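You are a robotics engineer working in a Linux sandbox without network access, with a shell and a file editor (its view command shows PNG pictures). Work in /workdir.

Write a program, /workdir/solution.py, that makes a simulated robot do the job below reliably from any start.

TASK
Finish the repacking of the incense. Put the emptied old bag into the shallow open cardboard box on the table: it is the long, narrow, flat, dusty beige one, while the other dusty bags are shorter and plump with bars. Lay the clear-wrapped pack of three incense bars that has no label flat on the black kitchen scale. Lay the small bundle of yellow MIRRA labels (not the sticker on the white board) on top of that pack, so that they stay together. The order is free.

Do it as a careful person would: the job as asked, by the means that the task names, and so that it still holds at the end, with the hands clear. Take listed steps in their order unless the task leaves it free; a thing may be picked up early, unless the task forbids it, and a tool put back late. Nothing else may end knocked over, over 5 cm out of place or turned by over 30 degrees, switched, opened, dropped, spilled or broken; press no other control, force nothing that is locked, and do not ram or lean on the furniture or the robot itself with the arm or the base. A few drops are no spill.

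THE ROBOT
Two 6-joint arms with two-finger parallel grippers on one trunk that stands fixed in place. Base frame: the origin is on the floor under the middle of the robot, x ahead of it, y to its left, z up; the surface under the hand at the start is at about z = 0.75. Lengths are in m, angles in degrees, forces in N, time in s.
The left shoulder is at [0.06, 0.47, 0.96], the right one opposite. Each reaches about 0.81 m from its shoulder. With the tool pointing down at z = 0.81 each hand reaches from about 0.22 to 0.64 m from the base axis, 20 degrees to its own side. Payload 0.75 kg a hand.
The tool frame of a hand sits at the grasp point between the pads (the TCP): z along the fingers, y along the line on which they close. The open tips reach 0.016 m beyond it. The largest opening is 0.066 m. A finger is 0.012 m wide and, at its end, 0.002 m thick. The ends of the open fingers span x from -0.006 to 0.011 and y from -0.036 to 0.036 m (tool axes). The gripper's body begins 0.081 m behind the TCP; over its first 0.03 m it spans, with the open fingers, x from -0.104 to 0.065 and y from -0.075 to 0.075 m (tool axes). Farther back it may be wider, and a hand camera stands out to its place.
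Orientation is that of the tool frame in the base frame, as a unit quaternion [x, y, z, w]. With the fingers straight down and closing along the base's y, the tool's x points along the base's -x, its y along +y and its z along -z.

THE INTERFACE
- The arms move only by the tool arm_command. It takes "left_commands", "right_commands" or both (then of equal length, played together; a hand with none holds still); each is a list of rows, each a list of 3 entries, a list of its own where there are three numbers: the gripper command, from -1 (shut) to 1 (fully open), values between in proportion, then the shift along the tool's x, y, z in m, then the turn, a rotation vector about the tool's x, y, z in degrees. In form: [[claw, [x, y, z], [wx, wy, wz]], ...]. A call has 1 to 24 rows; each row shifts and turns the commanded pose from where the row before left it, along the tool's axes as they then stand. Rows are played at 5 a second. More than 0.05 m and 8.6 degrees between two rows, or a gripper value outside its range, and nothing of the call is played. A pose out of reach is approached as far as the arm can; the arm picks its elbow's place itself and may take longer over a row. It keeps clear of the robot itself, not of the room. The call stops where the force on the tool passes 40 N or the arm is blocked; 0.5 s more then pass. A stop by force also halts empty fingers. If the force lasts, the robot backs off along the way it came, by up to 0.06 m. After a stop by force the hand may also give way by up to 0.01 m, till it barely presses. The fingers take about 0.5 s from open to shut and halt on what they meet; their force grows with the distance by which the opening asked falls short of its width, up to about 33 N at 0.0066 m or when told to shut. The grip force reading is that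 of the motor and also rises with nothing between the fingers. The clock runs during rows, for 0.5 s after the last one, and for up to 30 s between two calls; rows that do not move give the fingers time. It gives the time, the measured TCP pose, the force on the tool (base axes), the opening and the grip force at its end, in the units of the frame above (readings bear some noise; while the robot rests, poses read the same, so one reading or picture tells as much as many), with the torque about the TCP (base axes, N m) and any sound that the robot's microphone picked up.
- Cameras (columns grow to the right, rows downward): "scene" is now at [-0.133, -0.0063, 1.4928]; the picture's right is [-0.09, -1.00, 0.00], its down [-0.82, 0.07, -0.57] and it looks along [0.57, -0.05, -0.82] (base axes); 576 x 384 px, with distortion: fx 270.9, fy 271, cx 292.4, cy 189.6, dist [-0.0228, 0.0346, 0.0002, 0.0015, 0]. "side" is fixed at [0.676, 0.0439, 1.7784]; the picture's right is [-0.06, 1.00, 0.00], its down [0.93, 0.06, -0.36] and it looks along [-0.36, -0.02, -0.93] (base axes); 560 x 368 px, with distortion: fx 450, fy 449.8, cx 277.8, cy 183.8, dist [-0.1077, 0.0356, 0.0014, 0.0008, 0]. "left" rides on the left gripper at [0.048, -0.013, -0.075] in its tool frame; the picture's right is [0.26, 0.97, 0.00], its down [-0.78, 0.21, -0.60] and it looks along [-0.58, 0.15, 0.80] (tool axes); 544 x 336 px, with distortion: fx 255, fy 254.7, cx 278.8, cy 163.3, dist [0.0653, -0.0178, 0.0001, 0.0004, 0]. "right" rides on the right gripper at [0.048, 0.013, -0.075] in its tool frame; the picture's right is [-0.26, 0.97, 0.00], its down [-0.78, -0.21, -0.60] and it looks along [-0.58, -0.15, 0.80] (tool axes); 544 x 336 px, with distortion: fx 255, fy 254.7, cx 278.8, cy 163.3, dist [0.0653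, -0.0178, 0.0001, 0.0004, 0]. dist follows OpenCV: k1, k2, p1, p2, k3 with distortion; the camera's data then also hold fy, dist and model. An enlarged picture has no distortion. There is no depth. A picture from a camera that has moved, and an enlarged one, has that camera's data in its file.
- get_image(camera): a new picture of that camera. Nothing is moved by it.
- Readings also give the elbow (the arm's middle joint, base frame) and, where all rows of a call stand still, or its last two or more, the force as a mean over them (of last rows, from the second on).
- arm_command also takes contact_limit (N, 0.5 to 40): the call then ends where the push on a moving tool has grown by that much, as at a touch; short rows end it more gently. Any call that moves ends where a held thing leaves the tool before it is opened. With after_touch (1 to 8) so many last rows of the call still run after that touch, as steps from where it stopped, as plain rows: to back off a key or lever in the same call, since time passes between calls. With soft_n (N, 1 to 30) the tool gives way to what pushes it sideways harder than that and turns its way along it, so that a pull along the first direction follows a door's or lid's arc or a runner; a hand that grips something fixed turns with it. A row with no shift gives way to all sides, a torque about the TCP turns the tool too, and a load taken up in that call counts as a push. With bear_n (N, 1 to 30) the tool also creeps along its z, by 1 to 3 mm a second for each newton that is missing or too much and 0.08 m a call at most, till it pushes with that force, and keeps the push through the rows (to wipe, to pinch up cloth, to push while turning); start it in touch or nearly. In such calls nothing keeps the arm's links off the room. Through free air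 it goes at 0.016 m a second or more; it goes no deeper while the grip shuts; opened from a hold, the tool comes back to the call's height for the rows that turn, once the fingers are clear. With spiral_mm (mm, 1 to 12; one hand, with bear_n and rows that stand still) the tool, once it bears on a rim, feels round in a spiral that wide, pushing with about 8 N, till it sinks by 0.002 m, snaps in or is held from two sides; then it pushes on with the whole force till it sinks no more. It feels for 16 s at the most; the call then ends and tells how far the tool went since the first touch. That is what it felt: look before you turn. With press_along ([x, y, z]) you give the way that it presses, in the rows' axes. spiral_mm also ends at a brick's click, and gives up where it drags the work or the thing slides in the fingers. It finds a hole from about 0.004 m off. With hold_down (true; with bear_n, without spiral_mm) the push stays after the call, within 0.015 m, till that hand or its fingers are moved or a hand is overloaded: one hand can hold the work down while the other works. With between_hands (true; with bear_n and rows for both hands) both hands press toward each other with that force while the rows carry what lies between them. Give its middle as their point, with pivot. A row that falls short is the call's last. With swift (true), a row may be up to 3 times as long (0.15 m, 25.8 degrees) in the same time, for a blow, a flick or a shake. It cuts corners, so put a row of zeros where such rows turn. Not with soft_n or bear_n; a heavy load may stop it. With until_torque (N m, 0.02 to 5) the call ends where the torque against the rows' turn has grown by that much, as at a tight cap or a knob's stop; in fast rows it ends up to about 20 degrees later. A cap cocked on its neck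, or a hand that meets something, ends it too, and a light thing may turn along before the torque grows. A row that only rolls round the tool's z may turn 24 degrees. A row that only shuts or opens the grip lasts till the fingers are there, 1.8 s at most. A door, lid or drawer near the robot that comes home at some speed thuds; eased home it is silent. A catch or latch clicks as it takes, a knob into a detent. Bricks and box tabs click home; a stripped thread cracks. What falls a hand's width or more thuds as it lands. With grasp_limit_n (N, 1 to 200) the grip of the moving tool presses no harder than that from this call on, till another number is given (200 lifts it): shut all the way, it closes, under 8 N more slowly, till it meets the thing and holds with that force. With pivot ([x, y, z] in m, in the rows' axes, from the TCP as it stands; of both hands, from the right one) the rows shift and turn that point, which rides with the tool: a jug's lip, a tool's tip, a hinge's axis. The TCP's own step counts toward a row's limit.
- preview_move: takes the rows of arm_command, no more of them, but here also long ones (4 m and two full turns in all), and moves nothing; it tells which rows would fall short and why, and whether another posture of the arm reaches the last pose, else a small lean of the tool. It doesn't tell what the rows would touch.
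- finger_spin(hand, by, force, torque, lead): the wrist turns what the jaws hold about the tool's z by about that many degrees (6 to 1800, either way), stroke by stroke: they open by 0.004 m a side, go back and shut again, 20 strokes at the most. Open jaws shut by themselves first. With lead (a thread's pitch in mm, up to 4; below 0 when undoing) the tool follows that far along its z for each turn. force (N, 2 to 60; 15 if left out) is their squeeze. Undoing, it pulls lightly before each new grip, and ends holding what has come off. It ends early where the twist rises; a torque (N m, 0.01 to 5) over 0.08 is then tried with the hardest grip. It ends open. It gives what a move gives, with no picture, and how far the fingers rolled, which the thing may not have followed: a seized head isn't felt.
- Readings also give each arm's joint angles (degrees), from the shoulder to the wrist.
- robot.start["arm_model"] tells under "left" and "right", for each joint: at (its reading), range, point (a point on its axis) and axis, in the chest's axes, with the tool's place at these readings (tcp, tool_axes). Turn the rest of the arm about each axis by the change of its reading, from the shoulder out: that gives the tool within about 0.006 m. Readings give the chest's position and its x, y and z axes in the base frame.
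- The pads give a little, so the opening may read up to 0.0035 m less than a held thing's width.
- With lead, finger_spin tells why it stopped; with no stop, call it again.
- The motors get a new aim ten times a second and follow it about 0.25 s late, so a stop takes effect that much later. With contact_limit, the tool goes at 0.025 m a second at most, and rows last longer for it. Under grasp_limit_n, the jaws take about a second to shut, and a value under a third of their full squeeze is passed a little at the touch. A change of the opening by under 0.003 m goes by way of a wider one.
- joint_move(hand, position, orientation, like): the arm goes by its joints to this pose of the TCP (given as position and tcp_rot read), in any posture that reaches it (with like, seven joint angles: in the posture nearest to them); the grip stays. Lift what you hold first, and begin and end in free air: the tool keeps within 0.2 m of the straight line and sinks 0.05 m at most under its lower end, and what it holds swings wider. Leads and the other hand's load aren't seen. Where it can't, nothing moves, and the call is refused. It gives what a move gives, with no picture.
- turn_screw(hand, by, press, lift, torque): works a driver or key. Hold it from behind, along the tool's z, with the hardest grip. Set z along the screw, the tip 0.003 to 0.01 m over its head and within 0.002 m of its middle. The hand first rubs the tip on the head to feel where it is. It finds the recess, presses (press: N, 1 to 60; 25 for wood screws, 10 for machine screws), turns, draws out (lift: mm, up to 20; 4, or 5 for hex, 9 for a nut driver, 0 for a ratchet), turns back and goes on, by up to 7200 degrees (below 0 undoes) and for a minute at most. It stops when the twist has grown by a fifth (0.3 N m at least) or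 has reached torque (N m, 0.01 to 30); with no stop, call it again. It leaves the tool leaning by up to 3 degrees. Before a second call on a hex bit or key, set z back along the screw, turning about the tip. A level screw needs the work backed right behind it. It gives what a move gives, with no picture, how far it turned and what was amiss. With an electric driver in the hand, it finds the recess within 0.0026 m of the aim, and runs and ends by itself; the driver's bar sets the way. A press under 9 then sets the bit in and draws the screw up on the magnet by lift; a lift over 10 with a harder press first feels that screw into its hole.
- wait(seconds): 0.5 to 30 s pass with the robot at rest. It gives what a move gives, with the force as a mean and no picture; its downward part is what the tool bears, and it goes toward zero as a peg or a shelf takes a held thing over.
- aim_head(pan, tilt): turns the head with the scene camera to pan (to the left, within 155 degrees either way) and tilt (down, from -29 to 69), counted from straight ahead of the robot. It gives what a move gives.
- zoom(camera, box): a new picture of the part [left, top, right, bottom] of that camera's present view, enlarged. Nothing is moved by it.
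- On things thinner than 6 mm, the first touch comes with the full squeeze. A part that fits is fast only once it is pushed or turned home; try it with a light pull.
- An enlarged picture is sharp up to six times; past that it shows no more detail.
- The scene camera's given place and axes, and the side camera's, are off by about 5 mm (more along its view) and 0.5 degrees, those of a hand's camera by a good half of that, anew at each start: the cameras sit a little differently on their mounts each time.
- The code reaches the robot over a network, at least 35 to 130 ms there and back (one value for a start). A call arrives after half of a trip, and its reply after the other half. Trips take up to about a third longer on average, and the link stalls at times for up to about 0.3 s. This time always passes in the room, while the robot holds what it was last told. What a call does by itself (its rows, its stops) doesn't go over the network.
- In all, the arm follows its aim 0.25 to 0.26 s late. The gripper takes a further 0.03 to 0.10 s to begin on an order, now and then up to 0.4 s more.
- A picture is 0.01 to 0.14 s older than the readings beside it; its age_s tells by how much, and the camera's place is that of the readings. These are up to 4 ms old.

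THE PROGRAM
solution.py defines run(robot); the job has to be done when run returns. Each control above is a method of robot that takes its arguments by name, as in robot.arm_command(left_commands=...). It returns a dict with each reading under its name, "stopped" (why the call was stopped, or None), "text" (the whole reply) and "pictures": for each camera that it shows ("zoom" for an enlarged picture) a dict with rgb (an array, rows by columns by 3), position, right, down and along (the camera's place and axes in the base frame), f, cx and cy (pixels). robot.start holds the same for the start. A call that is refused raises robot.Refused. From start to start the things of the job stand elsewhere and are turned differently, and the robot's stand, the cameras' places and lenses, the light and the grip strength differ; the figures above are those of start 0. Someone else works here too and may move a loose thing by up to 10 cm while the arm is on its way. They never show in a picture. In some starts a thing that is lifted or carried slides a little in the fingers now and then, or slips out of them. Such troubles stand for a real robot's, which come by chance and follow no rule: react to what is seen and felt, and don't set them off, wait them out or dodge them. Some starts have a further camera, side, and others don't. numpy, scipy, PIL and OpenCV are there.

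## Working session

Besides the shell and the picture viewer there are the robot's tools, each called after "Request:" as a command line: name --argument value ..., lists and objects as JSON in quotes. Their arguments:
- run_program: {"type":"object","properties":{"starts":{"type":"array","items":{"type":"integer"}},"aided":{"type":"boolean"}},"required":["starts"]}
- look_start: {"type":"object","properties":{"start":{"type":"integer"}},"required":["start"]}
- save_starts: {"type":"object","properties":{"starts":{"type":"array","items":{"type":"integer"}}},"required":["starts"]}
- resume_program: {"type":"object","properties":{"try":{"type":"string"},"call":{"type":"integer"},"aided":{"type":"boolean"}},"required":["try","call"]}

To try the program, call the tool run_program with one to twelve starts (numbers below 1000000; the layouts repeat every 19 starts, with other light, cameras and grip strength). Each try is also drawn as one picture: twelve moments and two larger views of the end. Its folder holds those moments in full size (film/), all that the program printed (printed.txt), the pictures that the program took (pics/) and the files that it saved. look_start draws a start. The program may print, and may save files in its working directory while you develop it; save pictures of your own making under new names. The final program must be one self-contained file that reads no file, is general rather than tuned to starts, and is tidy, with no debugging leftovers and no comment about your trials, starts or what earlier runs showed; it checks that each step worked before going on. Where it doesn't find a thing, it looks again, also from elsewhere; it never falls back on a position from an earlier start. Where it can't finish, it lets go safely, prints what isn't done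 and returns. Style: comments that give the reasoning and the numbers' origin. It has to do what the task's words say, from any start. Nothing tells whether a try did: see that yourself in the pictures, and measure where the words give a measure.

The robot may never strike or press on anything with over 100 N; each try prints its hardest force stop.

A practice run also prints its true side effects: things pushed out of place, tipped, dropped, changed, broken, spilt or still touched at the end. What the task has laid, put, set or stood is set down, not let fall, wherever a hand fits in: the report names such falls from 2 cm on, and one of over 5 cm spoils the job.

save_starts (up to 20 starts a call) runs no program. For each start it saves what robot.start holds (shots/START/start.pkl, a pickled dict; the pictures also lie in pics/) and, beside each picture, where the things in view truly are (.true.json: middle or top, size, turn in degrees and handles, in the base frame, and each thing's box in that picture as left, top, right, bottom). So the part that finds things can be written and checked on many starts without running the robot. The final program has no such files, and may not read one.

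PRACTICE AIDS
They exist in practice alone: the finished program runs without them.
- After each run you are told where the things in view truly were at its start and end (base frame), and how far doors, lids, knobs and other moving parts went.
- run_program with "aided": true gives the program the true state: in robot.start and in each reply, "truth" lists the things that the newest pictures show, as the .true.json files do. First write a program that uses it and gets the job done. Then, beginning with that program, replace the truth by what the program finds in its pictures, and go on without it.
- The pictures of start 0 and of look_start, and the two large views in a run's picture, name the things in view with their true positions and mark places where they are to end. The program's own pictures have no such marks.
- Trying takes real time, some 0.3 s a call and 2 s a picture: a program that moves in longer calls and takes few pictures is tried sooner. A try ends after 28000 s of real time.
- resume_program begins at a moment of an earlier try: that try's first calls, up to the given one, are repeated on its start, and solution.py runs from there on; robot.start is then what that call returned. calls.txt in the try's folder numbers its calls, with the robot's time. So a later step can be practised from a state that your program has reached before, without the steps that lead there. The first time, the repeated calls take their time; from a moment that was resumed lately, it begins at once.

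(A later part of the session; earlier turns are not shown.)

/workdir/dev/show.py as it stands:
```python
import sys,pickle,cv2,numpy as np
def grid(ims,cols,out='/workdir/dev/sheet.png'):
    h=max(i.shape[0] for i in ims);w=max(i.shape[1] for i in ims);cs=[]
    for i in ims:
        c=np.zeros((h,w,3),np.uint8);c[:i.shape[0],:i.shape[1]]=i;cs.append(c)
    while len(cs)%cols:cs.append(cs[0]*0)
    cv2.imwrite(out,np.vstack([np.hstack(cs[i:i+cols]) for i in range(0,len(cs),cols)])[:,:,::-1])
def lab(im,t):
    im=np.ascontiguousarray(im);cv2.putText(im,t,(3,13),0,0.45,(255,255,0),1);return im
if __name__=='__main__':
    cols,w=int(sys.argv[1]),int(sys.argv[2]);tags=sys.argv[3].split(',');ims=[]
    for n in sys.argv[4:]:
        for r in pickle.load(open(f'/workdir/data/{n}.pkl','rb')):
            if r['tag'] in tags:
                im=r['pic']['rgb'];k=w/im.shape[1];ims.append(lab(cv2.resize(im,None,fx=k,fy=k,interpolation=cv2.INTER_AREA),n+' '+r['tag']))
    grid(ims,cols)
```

```bash
cd /workdir/dev; python ends.py 044 4 440; for d in ../runs/044_*; do echo $d $(grep -A6 "borne" $d/log.txt | grep -o "0\.7[67][0-9]* *\] .*gap=[0-9.]*" | sed 's/ *\] .*gap=/:/' | tr '\n' ' ') $(grep -B1 -m1 borne $d/log.txt | head -1 | cut -c10-36); done
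```

```text
102 None t 31.2 pack -65,222,-12 lab 118,78,-1 | mid (168,106,30) top 58 (122,12,45) (131,5,4) (170,165,39) (213,150,41) pino None str 0.211
107 None t 32.0 pack -139,164,-12 lab -183,185,-1 | mid (161,105,36) top 70 (128,4,4) (130,4,47) (166,161,58) (208,139,38) pino (81,72,24) str 0.204
110 None t 34.7 pack -64,193,-12 lab 75,174,-1 | mid (196,135,48) top 81 (100,111,47) (121,84,32) (228,176,33) (247,127,59) pino (69,66,29) str 0.277
111 None t 30.7 pack -80,207,-12 lab 191,-28,-1 | mid (16,-21,49) top 87 (-107,11,40) (-94,-21,23) (136,-58,0) (149,-20,13) pino None str 0.02
123 None t 32.6 pack -93,204,-12 lab 19,246,-1 | mid (185,127,34) top 59 (105,108,44) (121,133,33) (222,88,26) (240,126,41) pino None str 0.226
129 None t 34.0 pack -64,193,-12 lab 75,174,-1 | mid (190,133,30) top 63 (95,108,27) (98,102,28) (245,159,47) (249,121,49) pino (53,92,52) str 0.252
130 None t 39.3 pack -80,207,-12 lab 191,-28,-1 | mid (175,101,48) top 105 (98,139,46) (166,-7,71) (207,148,40) (211,97,33) pino None str 0.25
149 None t 18.7 pack -80,207,-12 lab 191,-28,-1 | mid (39,-57,6) top 15 (-110,-70,3) (-106,-23,3) (188,-90,2) (192,-48,2) pino None str 0.008
../runs/044_start102 0.7735:0.0539 0.7731:0.0044 0.772:0.0019 p=[0.5529 0.0598 0.7702] er
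../runs/044_start107 0.7721:0.054 0.7704:0.0051 0.7705:0.0019 p=[0.6001 0.2144 0.7682] er
../runs/044_start110 0.7707:0.0538 0.7721:0.0054 0.7722:0.0018 p=[0.589 0.1236 0.7666] er
../runs/044_start111 0.7782:0.0042 0.7769:0.0017 p=[0.5979 0.0563 0.7777] er
../runs/044_start123 0.7759:0.054 0.7741:0.054 0.7737:0.0045 0.7741:0.0016 p=[0.5432 0.0749 0.769 ] er
../runs/044_start129 0.7721:0.0541 0.7687:0.0042 0.7688:0.0014 p=[0.5943 0.1204 0.7665] er
../runs/044_start130 p=[0.5951 0.0573 0.78 ] er
../runs/044_start149 p=[0.5977 0.0505 0.7851] er
```

View /workdir/dev/sheet.png

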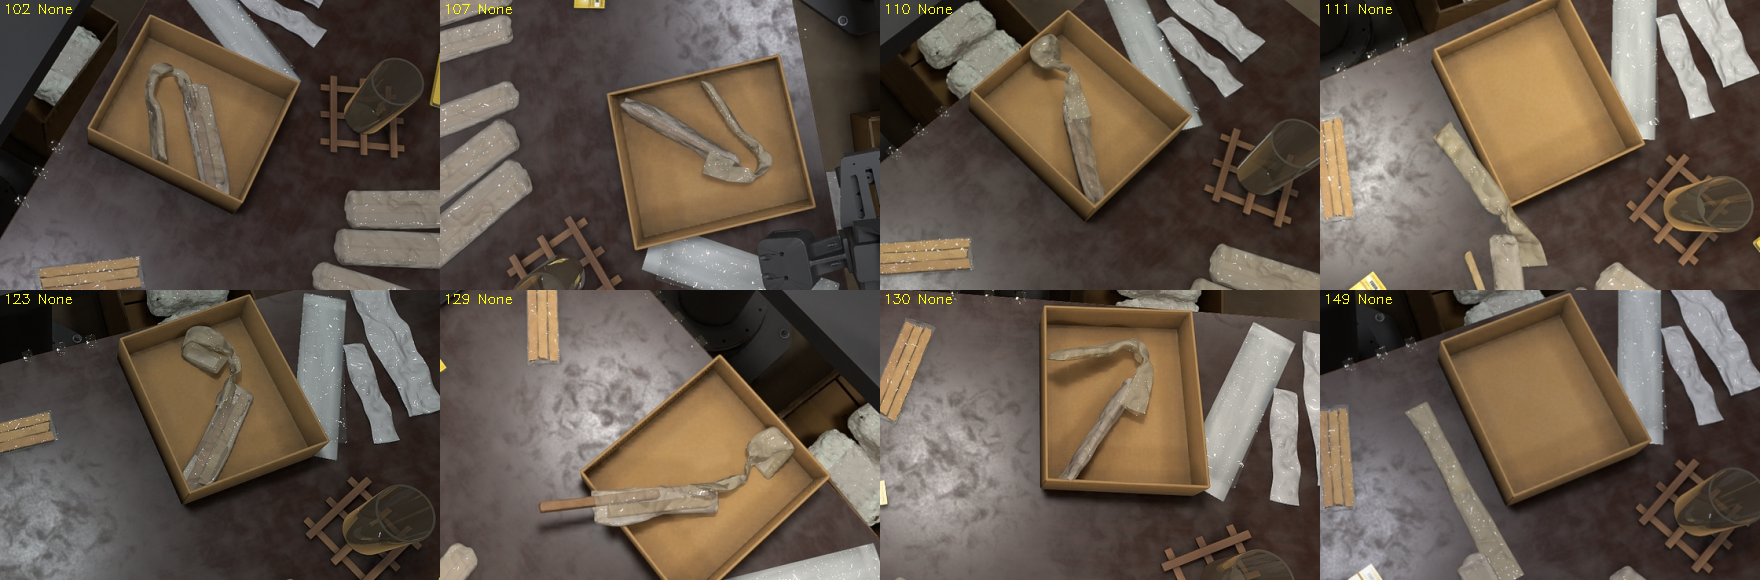

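```bash
cd /workdir; ls; ls dev; wc -l dev/final.py; cat dev/mk.sh; cat dev/var.py
```

```text
__pycache__
data
dev
pics
runs
shots
solution.py
start0
brief.py
e1.py
e2.py
e3.py
e4.py
e5.py
e6.py
e7.py
ends.py
fake.py
feat.py
final.py
final_v1.py
final_v2.py
final_v3.py
keep.sh
last.sh
lib0.py
list.py
m0.png
m1.py
m18.png
m2.py
m3.py
m4.py
m9.png
mk.sh
mos.py
ortho.py
pp.py
s1.png
s2.png
see.py
sheet.png
sheet.py
show.py
t1.py
t10.py
t2.py
t3.py
t4.py
t5.py
t6.py
t7.py
t8.py
t9.py
var.py
wrap.py
x1.py
x2.py
x3.py
x4.py
x5.py
x6.py
x7.py
xlib.py
793 dev/final.py
#!/bin/bash
cd /workdir/dev; cat final.py wrap.py "$@" > /workdir/solution.py
python -c "import ast;ast.parse(open('/workdir/solution.py').read())"

Job.pack_is_on_scale = Job.labels_are_on_pack = lambda self: True
ATTEMPTS = 1
```

```bash
cd /workdir; sed -n 1,420p dev/final.py
```

```text
"""Finishes the repacking of the incense.

The job is a loop: park both arms, survey the table with the head camera, and do the first step
that the survey shows undone (pack onto the scale, labels onto the pack, empty bag into the box).
So each step is checked by the next survey, and what has slipped or been moved is done again.
Lengths are in m and angles in degrees, in the base frame.
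"""
from collections import namedtuple

import cv2
import numpy as np
from scipy.spatial.transform import Rotation

TABLE = 0.75
UP = np.array([0.0, 0.0, 1.0])
OPEN = 0.066        # the gripper's largest opening
NOTHING = 0.0006    # shut fingers read less than this when empty; crumpled film is twice as thick
REACH_X = 0.72      # no hand gets to the table farther ahead than this
STEEPEST = 44       # leaning more, the gripper's body comes within 0.025 of the table
BAG_GAP = 0.054     # the bag is 0.04 wide, and the box stands close beside it
ATTEMPTS = 6        # for each step of the job

# Where a thing lies: its middle, the bearing of its long side and the height of its support.
Spot = namedtuple("Spot", "xy angle base")


class Trouble(Exception):
    """A step cannot go on as planned: let go, look again and start it anew."""


class Stopped(Trouble):
    """The robot has cut a move short."""


# ---------------------------------------------------------------- plane geometry

def unit(angle):
    return np.array([np.cos(np.radians(angle)), np.sin(np.radians(angle))])


def bearing(vector):
    return np.degrees(np.arctan2(vector[1], vector[0]))


def wrap(angle, period=360.0):
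    return (angle + period / 2) % period - period / 2


def offsets(xy, spot):
    """How far xy is from the middle of a spot, along and across it."""
    return np.abs([(xy - spot.xy) @ unit(spot.angle + turn) for turn in (0, 90)])


def covers(thing, spot, xy, margin=0.0):
    return bool(np.all(offsets(xy, spot) < np.array([thing.length, thing.width]) / 2 + margin))


# ---------------------------------------------------------------- seeing
# Colours are the logarithms of white-balanced pixel values: differences between channels are
# then free of the exposure, and g runs from 3.9 (the black scale) to 5.6 (clipped white).
# Each function below tells from 0 to 1 how much a colour looks like the thing, as against the
# dark red-brown table and the grey glare on it.

def ramp(value, zero, one):
    return np.clip((value - zero) / (one - zero), 0, 1)


def cardboard(r, g, b):
    return ramp(g - b, 0.05, 0.33)


def tan(r, g, b):
    return ramp(g - b, -0.03, 0.25) * ramp(r - g, -0.1, 0.06) * ramp(g, 4.0, 4.6)


def beige(r, g, b):
    return ramp(g - b, -0.08, 0.14) * ramp(r - g, 0.2, 0.08) * ramp(g, 4.3, 4.9)


def black(r, g, b):
    return ramp(b - r, -0.12, 0.1) * ramp(g, 4.6, 4.1)


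def yellow(r, g, b):
    """The labels are glossy: where they mirror the lamp they are white instead."""
    hue = ramp(g - b - 0.6 * np.abs(r - g), 0.12, 0.36)
    return np.maximum(hue, ramp(g, 5.25, 5.5)) * ramp(g, 4.1, 4.5)


# The sizes are those of what a camera sees (of the pack: the bars without their clear wrap).
# Marks up to "fleck" wide are overlooked: print, glints, or the pack lying on the scale.
# "least" is the score that counts as found, about half of what the thing gets in plain view.
Thing = namedtuple("Thing", "name length width height colour fleck least")
PACK = Thing("pack", 0.152, 0.044, 0.012, tan, 0.011, 0.27)
LABELS = Thing("labels", 0.048, 0.034, 0.011, yellow, 0.011, 0.27)
SCALE = Thing("scale", 0.22, 0.17, 0.018, black, 0.065, 0.22)
BOX = Thing("box", 0.26, 0.22, 0.07, cardboard, 0.065, 0.22)
BAG = Thing("empty bag", 0.30, 0.036, 0.005, beige, 0.011, 0.19)


def tones(picture):
    """Log colours; the blur and the 15 added keep the grain of dark pixels down."""
    return np.log(cv2.blur(picture["rgb"], (3, 3)) + np.float32(15))


def colour_cast(picture):
    """A camera's tint, taking a wide view to be grey on the whole, bar its darkest pixels."""
    pixels = tones(picture).reshape(-1, 3)[::7]
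    pixels = pixels[pixels[:, 1] >= min(3.6, np.median(pixels[:, 1]))]
    return np.median(pixels - pixels[:, 1:2], axis=0)


def project(picture, points):
    """Pixel columns and rows of points. Rays far outside of the view are clipped, or the lens
    model would fold them back in; its tangential terms are under a pixel and left out."""
    offset = np.asarray(points, np.float32) - np.float32(picture["position"])
    depth = np.maximum(offset @ np.float32(picture["along"]), 1e-3)
    x = np.clip(offset @ np.float32(picture["right"]) / depth, -1.7, 1.7)
    y = np.clip(offset @ np.float32(picture["down"]) / depth, -1.2, 1.2)
    k1, k2 = map(float, picture.get("dist", (0, 0))[:2])
    square = x * x + y * y
    scale = picture["f"] * (1 + k1 * square + k2 * square * square)
    return picture["cx"] + scale * x, picture["cy"] + scale * y


def overhead(pictures, centre, reach, level, step):
    """A square of the plane z = level as seen from above (x along the columns, y along the
    rows): its three colour maps, and a map of where the pictures cover it."""
    count = round(reach / step)
    ticks = np.arange(-count, count + 1) * step
    points = np.dstack(np.broadcast_arrays(centre[0] + ticks, centre[1] + ticks[:, None], level))
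    view, seen = np.zeros(points.shape, np.float32), np.zeros(points.shape[:2], np.float32)
    for picture in pictures:
        u, v = map(np.float32, project(picture, points))
        rows, columns = picture["rgb"].shape[:2]
        inside = (u > 0) & (u < columns - 1) & (v > 0) & (v < rows - 1)
        view[inside] = cv2.remap(picture["tones"], u, v, cv2.INTER_LINEAR)[inside]
        seen[inside] = 1
    return view.transpose(2, 0, 1), seen


def odd_cells(length, step):
    return 2 * round((length / step - 1) / 2) + 1


def outline_scores(layers, thing, step, span):
    """For each place within span cells of the middle: how well an upright rectangle of the
    thing's size is evenly filled with its colour and free of it in a strip along each side."""
    length, width, strip = (odd_cells(size, step) for size in (thing.length, thing.width, 0.012))
    middle = len(layers) // 2

    def means(size, dx=0, dy=0):
        rows, columns = (slice(middle + d - span, middle + d + span + 1) for d in (dy, dx))
        seen, first, second = cv2.blur(layers, size)[rows, columns].transpose(2, 0, 1)
        return seen, first / np.maximum(seen, 1e-3), second / np.maximum(seen, 1e-3)

    share, inside, squares = means((length, width))
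    strips = [means((length, strip), dy=sign * (width + strip) // 2) for sign in (-1, 1)]
    strips += [means((strip, width), dx=sign * (length + strip) // 2) for sign in (-1, 1)]
    # A hand's camera cuts off the near end of a long thing, so one strip may be out of view.
    shown = np.array([seen > 0.25 for seen, _, _ in strips])
    edges = np.where(shown, [inside - outside for _, outside, _ in strips], 0.7 * inside)
    unevenness = np.sqrt(np.maximum(squares - inside ** 2, 0))
    scores = 0.7 * edges.mean(axis=0) + 0.3 * edges.min(axis=0) - 0.5 * unevenness
    return np.where((share > 0.4) & (shown.sum(axis=0) >= 3), scores, 0)


def best_outline(pictures, thing, near, reach, angles, step):
    """The score and spot of the best fit of the thing's top within reach of a given spot."""
    size = reach + np.hypot(thing.length, thing.width) / 2 + 0.012
    colours, seen = overhead(pictures, near.xy, size, near.base + thing.height, step)
    likeness = thing.colour(*colours) * seen
    if thing is BOX:
        # Its walls widen the outline differently at rim and floor; common to both is its plan.
        floor, _ = overhead(pictures, near.xy, size, near.base, step)
        likeness = np.minimum(likeness, thing.colour(*floor))
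    disc = cv2.getStructuringElement(cv2.MORPH_ELLIPSE, (odd_cells(thing.fleck, step),) * 2)
    likeness = cv2.morphologyEx(likeness, cv2.MORPH_CLOSE, disc)
    layers = np.dstack([seen, seen * likeness, seen * likeness ** 2])
    middle, span = len(seen) // 2, round(reach / step)
    along, across = np.meshgrid(*[np.arange(-span, span + 1) * step] * 2)
    fits = []
    for angle in angles:
        turn = cv2.getRotationMatrix2D((middle, middle), float(angle), 1)
        scores = outline_scores(cv2.warpAffine(layers, turn, seen.shape), thing, step, span)
        places = near.xy + along[..., None] * unit(angle) + across[..., None] * unit(angle + 90)
        scores = cv2.GaussianBlur(np.float32(scores * (places[..., 0] < REACH_X)), (0, 0),
                                  max(0.0015 / step, 0.5))
        peak = np.unravel_index(scores.argmax(), scores.shape)
        fits.append((scores[peak], Spot(places[peak], wrap(angle, 180), near.base)))
    return max(fits, key=lambda fit: fit[0])


def fit(pictures, thing, near, reach, turn):
    """A coarse search on 4 mm cells, within reach and turn of near, and a fine one after it."""
    pitch = {LABELS: 15, BAG: 4}.get(thing, 6)  # a turn that moves the ends by about a centimetre
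    angles = near.angle + np.arange(-turn, turn + 1, pitch)
    _, spot = best_outline(pictures, thing, near, reach, angles, 0.004)
    angles = spot.angle + pitch * np.linspace(-0.75, 0.75, 7)
    return best_outline(pictures, thing, spot, 0.008, angles, 0.001 if thing.length < 0.2 else 0.002)


def find(pictures, thing, near=None, reach=0.5):
    """The thing's spot, or None: anywhere on the table, or within reach and 30 degrees of near."""
    anywhere = Spot(np.array([0.5, 0.0]), 0.0, TABLE)
    score, spot = fit(pictures, thing, near or anywhere, reach, 30 if near else 90)
    return spot if score > thing.least else None


def pan_of(pictures, scale):
    """The weighing surface. The pale display takes up one end of the scale, 0.083 from its
    middle, which puts the middle of the free surface 0.018 toward the other end."""
    top = scale.base + SCALE.height

    def paleness(angle):
        colours, _ = overhead(pictures, scale.xy - 0.083 * unit(angle), 0.012, top, 0.002)
        return colours[2].mean()

    angle = wrap(max(scale.angle, scale.angle + 180, key=paleness))
    return Spot(scale.xy + 0.018 * unit(angle), angle, top)


def stretch_in_box(pictures, box):
    """The length of the longest patch in the box's opening that is not cardboard."""
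    step = 0.004
    (_, g, b), seen = overhead(pictures, box.xy, 0.14, box.base + BOX.height, step)
    half = np.array([BOX.length, BOX.width]) / 2 - 0.012  # inside of the rim
    ticks = (np.arange(len(seen)) - len(seen) // 2) * step
    cells = np.dstack(np.meshgrid(ticks, ticks))
    axes = np.column_stack([unit(box.angle), unit(box.angle + 90)])
    opening = np.all(np.abs(cells @ axes) < half, axis=2) & (seen > 0)
    if not opening.any():
        return 0.0
    # The bag has about half of the cardboard's excess of green over blue.
    dull = np.uint8(opening & (g - b < np.median((g - b)[opening]) - 0.09))
    dull = cv2.morphologyEx(dull, cv2.MORPH_CLOSE, np.ones((5, 5), np.uint8))
    patches, _ = cv2.findContours(dull, cv2.RETR_EXTERNAL, cv2.CHAIN_APPROX_SIMPLE)
    return step * max((max(cv2.minAreaRect(patch)[1]) for patch in patches), default=0)


class Eyes:
    """Takes white-balanced pictures."""

    def __init__(self, robot):
        self.robot = robot
        self.casts = {name: colour_cast(picture)
                      for name, picture in robot.start["pictures"].items()}
        robot.aim_head(pan=0, tilt=50)  # at the middle of what the arms can reach
        self.head = self.snapshot("scene")

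    def balanced(self, picture, camera):
        return dict(picture, tones=tones(picture) - self.casts[camera])

    def snapshot(self, camera):
        return self.balanced(self.robot.get_image(camera=camera)["pictures"][camera], camera)

    def survey(self):
        """Three enlarged head pictures side by side, with about 1.2 mm of table to a pixel."""
        size = np.array(self.head["rgb"].shape[1::-1])
        half = size * self.head["f"] / 800 / 2
        tiles = []
        for y in (0.35, 0.0, -0.35):
            middle = np.clip(project(self.head, [0.48, y, TABLE]), half, size - half)
            box = [int(edge) for edge in (*(middle - half), *(middle + half))]
            reply = self.robot.zoom(camera="scene", box=box)
            tiles.append(self.balanced(reply["pictures"]["zoom"], "scene"))
        return tiles


# ---------------------------------------------------------------- moving
# A hand's attitude is a heading, square to the line on which the fingers close, and a tilt of
# the fingers from straight down toward that heading. Tilting brings the wrist back within reach
# and keeps both fingertips at one height.

def tool_axes(heading, tilt):
    y = np.append(unit(heading + 90), 0.0)
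    z = np.append(np.sin(np.radians(tilt)) * unit(heading), -np.cos(np.radians(tilt)))
    return np.column_stack([np.cross(y, z), y, z])


def tcp_at(xy, z, heading, tilt):
    """The TCP that puts the fingertips over xy with their lowest edge at z. They end 0.016
    beyond the TCP and span 0.0025 +- 0.0085 along the tool's x."""
    axes = tool_axes(heading, tilt)
    return np.append(xy, z + 0.0085 * abs(axes[2, 0])) - 0.016 * axes[:, 2] - 0.0025 * axes[:, 0]


class Hand:
    """Queues rows for one arm, and keeps its commanded pose (aim) and its last readings."""

    def __init__(self, robot, side):
        self.robot, self.side = robot, side
        self.sign = 1 if side == "left" else -1
        self.shoulder = np.array([0.06, 0.47 * self.sign, 0.96])
        self.claw, self.rows = 1.0, []
        self.wary = False  # from a stop till the next parking
        self.read(robot.start)
        self.rebase()

    def read(self, reply):
        self.place = np.array(reply[self.side + "_position"])
        self.axes = Rotation.from_quat(reply[self.side + "_tcp_rot"]).as_matrix()
        self.gap = reply[self.side + "_finger_gap"]

    def rebase(self):
        """Takes the measured pose as the commanded one, as the robot does after a stop."""
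        self.aim, self.aim_axes = self.place.copy(), self.axes.copy()
        self.heading = wrap(bearing(self.axes[:2, 1]) - 90 + 45 * self.sign) - 45 * self.sign
        lean = self.axes[:2, 2] @ unit(self.heading)
        self.tilt = np.degrees(np.arctan2(lean, -self.axes[2, 2]))

    def radial(self, xy):
        return bearing(xy - self.shoulder[:2])

    def least_tilt(self, xy, z, heading):
        """The wrist lies 0.2 behind the TCP and gets 0.606 from the shoulder on a stretched
        arm; 0.584 leaves the elbow bent and room for small corrections."""
        for tilt in range(70):
            wrist = tcp_at(xy, z, heading, tilt) - 0.2 * tool_axes(heading, tilt)[:, 2]
            if np.linalg.norm(wrist - self.shoulder) < 0.584:
                return tilt
        return 70

    def to(self, place, heading=None, tilt=None, step=0.048, rows=1):
        """Queues a straight move of the TCP in rows within the limits of 0.05 and 8.6 degrees."""
        heading = self.heading if heading is None else heading
        tilt = self.tilt if tilt is None else tilt
        swing = np.hypot(heading - self.heading, tilt - self.tilt)
        step = min(step, 0.012) if self.wary else step
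        count = int(np.ceil(max(rows, np.linalg.norm(place - self.aim) / step, swing / 8 * 0.048 / step)))
        poses = np.linspace([*self.aim, self.heading, self.tilt], [*place, heading, tilt], count + 1)
        for pose in poses[1:]:
            turn = Rotation.from_matrix(self.aim_axes.T @ tool_axes(*pose[3:])).as_rotvec(degrees=True)
            turn *= 8.5 / max(np.linalg.norm(turn), 8.5)
            shift = self.aim_axes.T @ (pose[:3] - self.aim)
            self.rows.append([self.claw, shift.tolist(), turn.tolist()])
            self.aim = pose[:3]
            self.aim_axes = self.aim_axes @ Rotation.from_rotvec(turn, degrees=True).as_matrix()
        self.heading, self.tilt = heading, tilt

    def tips_to(self, xy, z, heading=None, tilt=None, **pace):
        heading = self.heading if heading is None else heading
        tilt = self.tilt if tilt is None else tilt
        self.to(tcp_at(xy, z, heading, tilt), heading, tilt, **pace)

    def set_gap(self, gap):
        """The opening for the rows queued from now on."""
        self.claw = float(np.clip(2 * gap / OPEN - 1, -1, 1))

    def stay(self, rows=1):
        self.rows += [[self.claw, [0, 0, 0], [0, 0, 0]]] * rows


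def play(*hands, **options):
    """Plays the queued rows of the hands together, 24 to a call."""
    robot = hands[0].robot
    count = max(len(hand.rows) for hand in hands)
    queues = {}
    for hand in hands:
        hand.stay(count - len(hand.rows))
        queues[hand.side + "_commands"], hand.rows = hand.rows, []
    for first in range(0, count, 24):
        try:
            part = {key: rows[first:first + 24] for key, rows in queues.items()}
            reply = robot.arm_command(**part, **options)
            stopped = reply["stopped"]
            if not stopped and "out of reach" in reply["text"]:
                stopped = "a pose was out of reach"
        except robot.Refused as refusal:
            reply, stopped = robot.wait(seconds=0.5), str(refusal)
        for hand in hands:
            hand.read(reply)
            if stopped:
                hand.rebase()
                hand.wary = True
        if stopped:
            raise Stopped(stopped)


def insist(move, *arguments):
    """Makes a move, and takes it up again slowly from where it is stopped: the force is reckoned
    from the motors, so friction alone may stop it. The stop keeps a real push to about 40 N."""
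    for spare in (3, 2, 1, 0):
        try:
            return move(*arguments)
        except Stopped:
            if not spare:
                raise


def park(*hands):
    """Up over the box's rim, then out to the sides, clear of the head camera's view."""
    for hand in hands:
        if hand.aim[2] < TABLE + 0.16:
            tilt = max(hand.tilt, hand.least_tilt(hand.aim[:2], TABLE + 0.15, hand.heading))
            hand.to(np.append(hand.aim[:2], TABLE + 0.16), tilt=tilt)
        hand.set_gap(OPEN)
        hand.to(np.array([0.30, 0.45 * hand.sign, 1.08]), 0.0, 0.0)
    play(*hands)
    for hand in hands:
        hand.wary = False


def hover(hand, xy, base, heading, tilt, height):
    """Comes down along the fingers to where the hand's camera has xy in view. Always from above:
    on the way up, friction leaves the arm as much as 0.025 under its aim."""
    for above in (height + 0.04, height):
        back = xy - np.tan(np.radians(tilt)) * (above - 0.014) * unit(heading)
        hand.tips_to(back, base + above, heading, max(tilt, hand.least_tilt(back, base + above, heading)))
    play(hand)


def feel_down(hand, expected):
    """Lowers the hand till it is borne, about where its TCP is expected to stop; then eases off.

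    The arm's readings are up to 0.01 off in height, and friction keeps it up to 0.01 above its
    aim. So it is borne when it lags by more than that (some 8 N) and a step does not move it."""
    while hand.aim[2] > expected - 0.035:
        before = hand.place[2]
        hand.to(hand.aim - (0.005 if before < expected + 0.04 else 0.012) * UP)
```

```bash
cd /workdir; sed -n 420,900p dev/final.py
```

```text
        hand.to(hand.aim - (0.005 if before < expected + 0.04 else 0.012) * UP)
        play(hand)
        if before - hand.place[2] < 0.001 and hand.place[2] - hand.aim[2] > 0.013:
            break
    hand.to(np.append(hand.aim[:2], hand.place[2] + 0.001))


def land(hand, xy, base):
    """Sets the fingertips down on a surface, allowing for the sideways lag of the move before."""
    lag = np.clip((hand.place - hand.aim)[:2], -0.005, 0.005)
    floor = tcp_at(xy - lag, base, hand.heading, hand.tilt)
    hand.to(floor + 0.022 * UP)
    hand.to(floor - 0.009 * UP, step=0.011)
    play(hand)
    feel_down(hand, floor[2])


def lift_off(hand):
    """Takes the fingertips about 5 mm off what they rest on, so that they trap no film under
    them as they shut. Going up, the arm sticks and then jumps; so it comes back from above,
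    where friction halts it some 7 mm over its aim."""
    floor = hand.place[2]
    hand.to(np.append(hand.aim[:2], floor + 0.04), rows=2)
    hand.stay()
    hand.to(np.append(hand.aim[:2], floor - 0.002), rows=4)
    play(hand)
    if hand.place[2] > floor + 0.0065:
        hand.to(hand.aim - (hand.place[2] - floor - 0.005) * UP)
        play(hand)
    hand.to(np.append(hand.aim[:2], hand.place[2] + 0.006))  # the middle of the friction's range


def shut(hand, narrowest, widest, squeeze=200):
    """Shuts the fingers and checks by their gap that they hold the right thing."""
    hand.set_gap(0)
    hand.stay()
    play(hand, grasp_limit_n=squeeze)
    if not narrowest < hand.gap < widest:
        raise Trouble(f"the fingers closed to {hand.gap:.4f}, which is not the thing's width")


def carry(hand, xy, z, heading, tilt):
    """Moves the fingertips at 0.1 m/s, so that what hangs from them does not swing."""
    hand.tips_to(xy, z, heading, tilt, step=0.02)
    play(hand)
    if hand.gap < NOTHING:
        raise Trouble("it slipped out of the fingers")


def release(hand):
    """Opens by 8 mm a side, which leaves the neighbours alone, and rises straight up. Pinched
    film needs its whole width to spring back and come off the fingers."""
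    hand.set_gap(hand.gap + 0.016 if hand.gap > 0.005 else BAG_GAP)
    hand.stay(2)
    hand.to(hand.aim + 0.045 * UP, rows=2)
    play(hand)


def put(hand, goal):
    """Carries the held thing to goal and sets it down, at the tilt at which it was picked up.

    Loaded, the arm hangs 0.02 under its aim. That leaves the thing 0.02 over the goal's surface:
    enough to clear it, and no great fall if it should slip."""
    start = hand.aim[:2] - tcp_at((0, 0), 0, hand.heading, hand.tilt)[:2]
    turn = goal.angle - hand.heading
    hand.tips_to(start + (goal.xy - start) / 3, goal.base + 0.046, hand.heading + turn / 3)
    hand.tips_to(goal.xy, goal.base + 0.04, goal.angle)
    rest = tcp_at(goal.xy, goal.base, hand.heading, hand.tilt)
    hand.to(rest + 0.012 * UP, rows=2)
    play(hand)
    hand.to(rest - np.append(np.clip((hand.place - hand.aim)[:2], -0.006, 0.006), 0.006), rows=2)
    play(hand)
    feel_down(hand, rest[2])
    release(hand)


def let_go(hand):
    """After trouble: sets down what the hand may still hold, and opens it."""
    if hand.claw == -1:
        try:
            if hand.gap > NOTHING:
                feel_down(hand, tcp_at((0, 0), TABLE, hand.heading, hand.tilt)[2])
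        finally:
            release(hand)


Grasp = namedtuple("Grasp", "cost heading tilt across")


def choose_grasp(hand, thing, spot, closing=None):
    """The most upright grasp across a side that fits between the fingers with room to spare.
    The narrow side is preferred, unless the fingers are to close along a given bearing. A
    slightly skew grasp will do, as the fingers square it."""
    radial = hand.radial(spot.xy)
    grasps = []
    for quarter in range(4):
        across = thing.length if quarter % 2 else thing.width
        off = wrap(spot.angle + 90 * quarter - radial)
        if across < OPEN - 0.01 and abs(off) < 100:
            for skew in (0, 7, 14):
                heading = radial + off - np.sign(off) * skew
                tilt = max(hand.least_tilt(spot.xy, spot.base + z, heading) for z in (0, 0.06))
                cost = tilt + 0.05 * abs(off) + 10 * (quarter % 2) + 0.6 * skew
                if closing is not None:
                    cost += abs(wrap(heading + 90 - closing, 180))
                grasps.append(Grasp(cost, heading, tilt, across))
    return min(grasps)


# ---------------------------------------------------------------- the job

BAG_WAY = [(-0.02, -0.05, 0.09, 0, 0),
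           (-0.038, -0.03, 0.16, 15, 0),
           (-0.032, 0.04, 0.16, 38, 0),
           (0.055, 0.075, 0.16, 46, 18),
           (0.105, 0.10, 0.14, 36, 18),
           (0.155, 0.13, 0.09, 14, 12),
           (0.20, 0.16, 0.03, -20, None)]


class Job:
    def __init__(self, robot):
        self.left, self.right = Hand(robot, "left"), Hand(robot, "right")
        self.eyes = Eyes(robot)
        self.pictures, self.spots, self.troubles = [], {}, 0
        self.left_error = None  # how far beside its readings the left hand was found, at the bag

    def clear_hands(self):
        """Lets go of everything and parks both arms; tells whether they got there."""
        for _ in range(4):
            try:
                let_go(self.left)
                let_go(self.right)
                park(self.left, self.right)
                return True
            except Trouble as trouble:
                print(f"Trouble in drawing the arms back: {trouble}")
        return False

    def survey(self):
        self.pictures, self.spots = self.eyes.survey(), {}

    def views(self):
        """The survey first; then, for what glare or an arm may hide in it, each hand's camera
        from two places high over the table."""
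        yield self.pictures
        for hand in (self.right, self.left):
            pictures = []
            for y in (0.25, 0.0):
                hand.to(np.array([0.30, y * hand.sign, 1.04]), 0.0, 0.0)
                play(hand)
                pictures.append(self.eyes.snapshot(hand.side))
            park(hand)
            yield from ([picture] for picture in pictures)

    def search(self, thing):
        supports = {PACK: [SCALE], LABELS: [SCALE, PACK]}.get(thing, [])
        supports = [(support, self.locate(support)) for support in supports]
        for pictures in self.views():
            spot = find(pictures, thing)
            if spot:
                # Seen at a slant, a raised thing seems farther off: try it on each support.
                for support, under in supports:
                    top = under.base + support.height
                    raised = find(pictures, thing, spot._replace(base=top), 0.04)
                    if raised and covers(support, under, raised.xy):
                        spot = raised
                return spot
        return None

    def locate(self, thing):
        """Where a thing lay at the last survey, and on what."""
        if thing not in self.spots:
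            self.spots[thing] = self.search(thing)
        if self.spots[thing] is None:
            raise Trouble(f"no {thing.name} to be seen anywhere")
        return self.spots[thing]

    def sight(self, hand, thing, near):
        """The thing as the hand's own camera sees it. That camera shares the arm's error of up
        to 0.03, so the result is right for this hand in this posture.

        From so close, the error in height changes the thing's size: three heights are tried,
        with a bias to the nominal one. The hand's shadow pales the colours, and there is little
        to mistake the thing for, so a lower score will do than in a search of the whole table."""
        pictures = [self.eyes.snapshot(hand.side)]
        fits = [fit(pictures, thing, near._replace(base=near.base + rise), 0.06, 30)
                for rise in (0.0, 0.008, -0.008)]
        score, spot = max(fits, key=lambda fit: fit[0] - 5 * abs(fit[1].base - near.base))
        if score < 0.6 * thing.least:
            raise Trouble(f"no {thing.name} to be seen from the hand")
        return spot._replace(base=near.base)

    def close_in(self, hand, thing, spot, heading):
        """Hovers just over the thing and follows it, until a look finds it where it was aimed."""
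        for _ in range(4):
            tilt = max(hand.tilt, hand.least_tilt(spot.xy, spot.base + 0.05, heading))
            hover(hand, spot.xy, spot.base, heading, tilt, 0.028)
            seen = self.sight(hand, thing, spot)
            along, across = offsets(seen.xy, spot._replace(angle=heading))
            turn = wrap(seen.angle - spot.angle, 180)
            if along < 0.02 and across < 0.008 and abs(turn) < 7:
                return seen
            if np.hypot(along, across) > 0.04:
                break  # too far to follow this close to the table
            spot, heading = seen, heading + turn
        raise Trouble(f"someone has moved the {thing.name}")

    def dither(self):
        """0, 1 or -1, changing after each trouble, so that the next look and grip differ."""
        return (0, 1, -1)[self.troubles % 3]

    def pick(self, hand, thing, spot):
        """Lifts a thing. Returns how far ahead of its middle the fingers hold it, and the shift
        from where the head's camera puts a place to where this hand finds it."""
        # Beside the narrow pack the fingers would sink past its top and take it along.
        on_pack = thing is LABELS and covers(PACK, self.locate(PACK), spot.xy)
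        grasp = choose_grasp(hand, thing, spot, self.locate(PACK).angle if on_pack else None)
        hand.set_gap(OPEN)
        hover(hand, spot.xy, spot.base, grasp.heading, grasp.tilt, 0.085 + 0.02 * self.dither())
        seen = self.sight(hand, thing, spot)
        shift = seen.xy - spot.xy
        seen = self.close_in(hand, thing, seen, grasp.heading + wrap(seen.angle - spot.angle, 180))
        ahead = 0.12 * thing.length * self.dither()
        xy = seen.xy + ahead * unit(hand.heading) + 0.004 * self.dither() * unit(hand.heading + 90)
        hand.set_gap(grasp.across + 0.024)
        land(hand, xy, seen.base)
        shut(hand, grasp.across - 0.005, grasp.across + 0.009)  # the pack's wrap adds 0.005
        hand.to(hand.aim + 0.055 * UP, rows=2)
        play(hand)
        if hand.gap < grasp.across - 0.005:
            raise Trouble(f"the {thing.name} slipped out of the fingers")
        # A greater shift than arm and cameras can account for means that the thing was moved.
        return ahead, shift * (np.linalg.norm(shift) < 0.035)

    def hand_over(self, thing, spot):
        """If only the left hand reaches the thing, it lays it down within the right one's reach,
        on the free patch of table that is nearest to both. Tells whether it did."""
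        tilts = [choose_grasp(hand, thing, spot).tilt for hand in (self.left, self.right)]
        if tilts[1] <= max(tilts[0], STEEPEST):
            return False
        others = [(other, self.locate(other)) for other in (SCALE, BOX, PACK) if other is not thing]
        bag = find(self.pictures, BAG)
        others += [(BAG, bag)] if bag else []
        places = [np.array([x, y]) for x in np.arange(0.38, 0.6, 0.02) for y in np.arange(-0.2, 0.2, 0.02)]
        room = thing.length / 2 + 0.04  # for the thing and the open fingers
        free = [xy for xy in places if not any(covers(*other, xy, room) for other in others)]
        if not free:
            raise Trouble(f"there is no room to hand the {thing.name} over")
        xy = min(free, key=lambda xy: np.hypot(xy[0] - 0.06, abs(xy[1]) + 0.47))
        self.pick(self.left, thing, spot)
        put(self.left, Spot(xy, self.left.radial(xy), TABLE))
        return True

    def pack_is_on_scale(self):
        pan = pan_of(self.pictures, self.locate(SCALE))
        return np.linalg.norm(self.locate(PACK).xy - pan.xy) < 0.03

    def lay_pack(self):
        """The pack goes on the pan's diagonal, where all of it is borne and it misses the keys."""
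        pack, pan = self.locate(PACK), pan_of(self.pictures, self.locate(SCALE))
        if not self.hand_over(PACK, pack):
            ahead, shift = self.pick(self.right, PACK, pack)
            radial = self.right.radial(pan.xy)
            heading = radial + wrap(pan.angle + 45 - radial, 90)
            put(self.right, Spot(pan.xy + shift + ahead * unit(heading), heading, pan.base))

    def labels_are_on_pack(self):
        """Their middle must be over the inner half of the pack's width, and well within its ends."""
        along, across = offsets(self.locate(LABELS).xy, self.locate(PACK))
        return along < 0.045 and across < 0.012

    def lay_labels(self):
        labels, pack, hand = self.locate(LABELS), self.locate(PACK), self.right
        if self.hand_over(LABELS, labels):
            return
        # Held labels hide the pack from the camera. So sight it beforehand, in the posture in
        # which they will be put down.
        radial = hand.radial(pack.xy)
        heading = radial + wrap(pack.angle - radial, 180)
        top = pack.base + PACK.height
        hover(hand, pack.xy, top, heading, choose_grasp(hand, LABELS, labels).tilt, 0.028)
        seen = self.sight(hand, PACK, pack)
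        heading += wrap(seen.angle - heading, 180)
        hand.to(hand.aim + 0.07 * UP)
        self.pick(hand, LABELS, labels)
        put(hand, Spot(seen.xy, heading, top))

    def bag_is_in_box(self):
        """It must stretch through the opening for two thirds of its length; the near wall hides
        the rest."""
        return stretch_in_box(self.pictures, self.locate(BOX)) > 0.2

    def pinch_bag(self, bag):
        """Pinches the flat bag up off the table, a little ahead of its middle."""
        hand = self.left
        aimed = bag.xy + (0.043 + 0.007 * self.dither()) * unit(bag.angle)
        tilt = max(12, hand.least_tilt(aimed, TABLE + 0.03, bag.angle))
        hover(hand, aimed, TABLE, bag.angle, tilt, 0.10)
        for close in (False, True):
            try:
                seen = self.sight(hand, BAG, bag)
            except Trouble:
                # A pinch leaves creases that break up its outline; the arm's error still holds.
                if self.left_error is None:
                    raise
                seen = bag._replace(xy=bag.xy + self.left_error)
            if np.linalg.norm(seen.xy - bag.xy) > 0.045:
                raise Trouble("someone has moved the empty bag")
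            # Its far end is seen at a flat angle, which about doubles the lengthwise error.
            ahead, aside = unit(seen.angle), unit(seen.angle + 90)
            self.left_error = (((seen.xy - aimed) @ aside) * aside
                               + 0.5 * ((seen.xy - bag.xy) @ ahead) * ahead)
            if not close:
                xy = aimed + self.left_error
                hand.set_gap(BAG_GAP)
                hand.tips_to(xy, TABLE + 0.03, seen.angle,
                             max(12, hand.least_tilt(xy, TABLE + 0.03, seen.angle)))
                play(hand)
        insist(land, hand, aimed + self.left_error, TABLE)
        lift_off(hand)
        hand.set_gap(0.005)
        hand.stay(2)
        play(hand)
        shut(hand, NOTHING, 0.004, squeeze=10)  # any wider, and it is a bag with bars in it

    def stow_bag(self):
        hand, bag, box = self.left, self.locate(BAG), self.locate(BOX)
        self.pinch_bag(bag)
        heading, tilt = hand.heading, hand.tilt
        axis = bag.angle + wrap(box.angle - bag.angle, 180)
        side = np.sign((box.xy - bag.xy) @ unit(axis + 90))
        back, inward = -unit(axis), side * unit(axis + 90)
        corner = box.xy + self.left_error - 0.123 * back - 0.103 * inward
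        hand.to(hand.aim + 0.048 * UP, step=0.012)
        for along, across, height, turn, dip in BAG_WAY:
            xy, aim = corner + along * back + across * inward, heading - side * turn
            lean = min(tilt + dip, 37) if dip is not None else min(tilt, 18)
            lean = max(lean, hand.least_tilt(xy, TABLE + height, aim))
            insist(carry, hand, xy, TABLE + height, aim, lean)
        hand.set_gap(0.03)
        hand.stay(2)
        hand.to(hand.aim + 0.11 * UP, rows=3)
        play(hand)


def holds(check):
    """A check that cannot be made, because a thing is not to be seen, has not been passed."""
    try:
        return check()
    except Trouble:
        return False


def run(robot):
    job = Job(robot)
    steps = {"laying the pack on the scale": (job.pack_is_on_scale, job.lay_pack),
             "laying the labels on the pack": (job.labels_are_on_pack, job.lay_labels),
             "putting the empty bag into the box": (job.bag_is_in_box, job.stow_bag)}
    attempts = dict.fromkeys(steps, 0)
    undone = list(steps)
    while job.clear_hands():
        job.survey()
        undone = [name for name, (check, _) in steps.items() if not holds(check)]
        name = next((name for name in undone if attempts[name] < ATTEMPTS), None)
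        if name is None:
            break
        attempts[name] += 1
        try:
            steps[name][1]()
        except Trouble as trouble:
            job.troubles += 1
            print(f"Trouble in {name}: {trouble}")
    print(f"Not done: {'; '.join(undone)}." if undone else "All three steps are done.")
```

```bash
cd /workdir; cat dev/wrap.py; cat dev/ends.py; cat dev/pp.py; ls runs | tail -20; ls runs/044*
```

```text
# ---- dev logging
import os, re, pickle
np.set_printoptions(precision=4, suppress=True, linewidth=200)
_log = open('log.txt', 'w')
def log(*a):
    _log.write(' '.join(str(x) for x in a) + '\n'); _log.flush()
_read = Hand.read
def _r(h, r):
    _read(h, r)
    if hasattr(h, 'aim') and np.linalg.norm(h.aim - [0.3, 0.45 * h.sign, 1.08]) > 1e-3 or r.get('stopped'):
        log(f"{h.side[0]} t={r['time']} p={h.place} err={((h.place-getattr(h,'aim',h.place))*1000).round(1)} h={getattr(h,'heading',0):.0f} a={getattr(h,'tilt',0):.0f} F={r[h.side+'_contact_force']} gap={h.gap} {(r.get('stopped') or '')[:110]}")
Hand.read = _r
_find = find
def find(pictures, thing, *a, **k):
    sp = _find(pictures, thing, *a, **k)
    log(f"   see {thing.name} n={len(pictures)}", sp and f"{sp.xy} {sp.angle:.0f} {sp.base:.3f}", ' '.join(_fits)); _fits.clear()
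    return sp
_sight = Job.sight
def _s(self, hand, thing, near):
    sp = None
    try: sp = _sight(self, hand, thing, near); return sp
    finally: log(f"   sight {thing.name}", sp and f"{sp.xy} {sp.angle:.0f} {sp.base:.3f}", ' '.join(_fits)); _fits.clear()
Job.sight = _s
_fit = fit; _fits = []
def fit(*a):
    s, sp = _fit(*a); _fits.append(f"{s:.2f}"); return s, sp
_sb = stretch_in_box
def stretch_in_box(p, b):
    v = _sb(p, b); log('   stretch', round(v, 3)); return v
_fd = feel_down
def feel_down(h, e):
    _fd(h, e); log('   borne at', round((h.place[2] - e) * 1000, 1))
_print = print
def print(*a):
    log('PRINT', *a); _print(*a)
def zoom_at(robot, cam, pic, P, f):
    size = np.array(pic["rgb"].shape[1::-1]); half = size * pic["f"] / f / 2
    m = np.clip(project(pic, P), half, size - half)
    return robot.zoom(camera=cam, box=[int(e) for e in (*(m - half), *(m + half))])
_run = run
def run(robot):
    if 'scene' not in robot.start.get('pictures', {}) or 'left' not in robot.start['pictures']:
        robot.start['pictures'] = {c: robot.get_image(camera=c)['pictures'][c] for c in ('scene', 'left', 'right')}
    log('cwd', os.getcwd())
    setup(robot)
    _run(robot)
    if 'truth' in robot.start:
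        robot.wait(seconds=3)
        T = {t['name']: t for t in robot.start['truth']}
        r = robot.get_image(camera='scene'); T.update({t['name']: t for t in r['truth']})
        cam = 'side' if 'side' in robot.start['pictures'] else 'scene'
        pic = robot.start['pictures']['side'] if cam == 'side' else r['pictures']['scene']
        b = T['open order box']['centre']
        z = zoom_at(robot, cam, pic, [b[0] + 0.06, b[1] - 0.03, 0.8], 900); T.update({t['name']: t for t in z['truth']})
        pickle.dump(dict(T=T, rgb=z['pictures']['zoom']['rgb'], V=VAR.get('name')), open('end.pkl', 'wb'))
VAR = {}
def setup(robot): pass
"""ends.py RUN [cols width]: true end states of an aided run"""
import sys,glob,pickle,cv2,numpy as np,re
sys.path.insert(0,'/workdir/dev')
from show import grid,lab
ims=[]
u=lambda a:np.array([np.cos(np.radians(a)),np.sin(np.radians(a))])
for d in sorted(glob.glob(f'/workdir/runs/{sys.argv[1]}_start*')):
    n=d.split('start')[-1]
    L=open(d+'/log.txt').read()
    try:E=pickle.load(open(d+'/end.pkl','rb'))
    except Exception: print(n,'no end');continue
    T=E['T'];b=np.array(T['open order box']['centre'][:2]);a=T['open order box']['yaw']+90
    def f(p):
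        q=np.array(p[:2])-b;return '(%d,%d,%d)'%(123-1000*q@u(a),103+1000*q@u(a+90),1000*p[2]-750)
    e=T['empty dusty bag'];p=T.get('dusty pino bag');k=T['unlabelled incense pack'];l=T['bundle of mirra labels'];pan=T['kitchen scale pan']
    dk=1000*(np.array(k['centre'])-pan['top']);dl=1000*(np.array(l['centre'])-k['centre'])
    cs=sorted(e['corners'],key=lambda c:-c[0])
    print(n,E['V'],'t',re.findall(r't=([\d.]+)',L)[-1],'pack %d,%d,%d'%tuple(dk),'lab %d,%d,%d'%(dl[:2]@u(k['yaw']+90),dl[:2]@u(k['yaw']),dl[2]),'| mid',f(e['centre']),'top',int(1000*e['top_z']-750),' '.join(map(f,cs)),'pino',p and f(p['centre']),'str',re.findall(r'stretch ([\d.]+)',L)[-1])
    im=E['rgb'];w=int(sys.argv[3]) if len(sys.argv)>3 else 400
    ims.append(lab(cv2.resize(im,None,fx=w/im.shape[1],fy=w/im.shape[1],interpolation=cv2.INTER_AREA),f"{n} {E['V']}"))
grid(ims,int(sys.argv[2]) if len(sys.argv)>2 else 4)
"""pp.py cols width run:pattern[:from:to] ... -> sheet"""
import sys,glob,cv2
sys.path.insert(0,'/workdir/dev')
from show import grid,lab
cols,w=int(sys.argv[1]),int(sys.argv[2]);ims=[]
for a in sys.argv[3:]:
    r,pat,*rg=a.split(':');fs=sorted(glob.glob(f'/workdir/runs/{r}/pics/*{pat}*.png'))
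    if rg: fs=fs[int(rg[0]):int(rg[1]) if rg[1] else None]
    for f in fs:
        im=cv2.imread(f)[:,:,::-1];k=w/im.shape[1];ims.append(lab(cv2.resize(im,None,fx=k,fy=k,interpolation=cv2.INTER_AREA),r[-3:]+' '+f.split('/')[-1][:-4]))
grid(ims,cols)
040_start148
040_start149
041_start107
041_start110
041_start111
041_start120
041_start123
041_start129
041_start130
041_start149
042_start110
043_start110
044_start102
044_start107
044_start110
044_start111
044_start123
044_start129
044_start130
044_start149
runs/044_start102:
calls.txt
end.pkl
film
film.png
log.txt
pics
printed.txt
solution.py

runs/044_start107:
calls.txt
end.pkl
film
film.png
log.txt
pics
printed.txt
solution.py

runs/044_start110:
calls.txt
end.pkl
film
film.png
log.txt
pics
printed.txt
solution.py

runs/044_start111:
calls.txt
end.pkl
film
film.png
log.txt
pics
printed.txt
solution.py

runs/044_start123:
calls.txt
end.pkl
film
film.png
log.txt
pics
printed.txt
solution.py

runs/044_start129:
calls.txt
end.pkl
film
film.png
log.txt
pics
printed.txt
solution.py

runs/044_start130:
calls.txt
end.pkl
film
film.png
log.txt
pics
printed.txt
solution.py

runs/044_start149:
calls.txt
end.pkl
film
film.png
log.txt
pics
printed.txt
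solution.py
```

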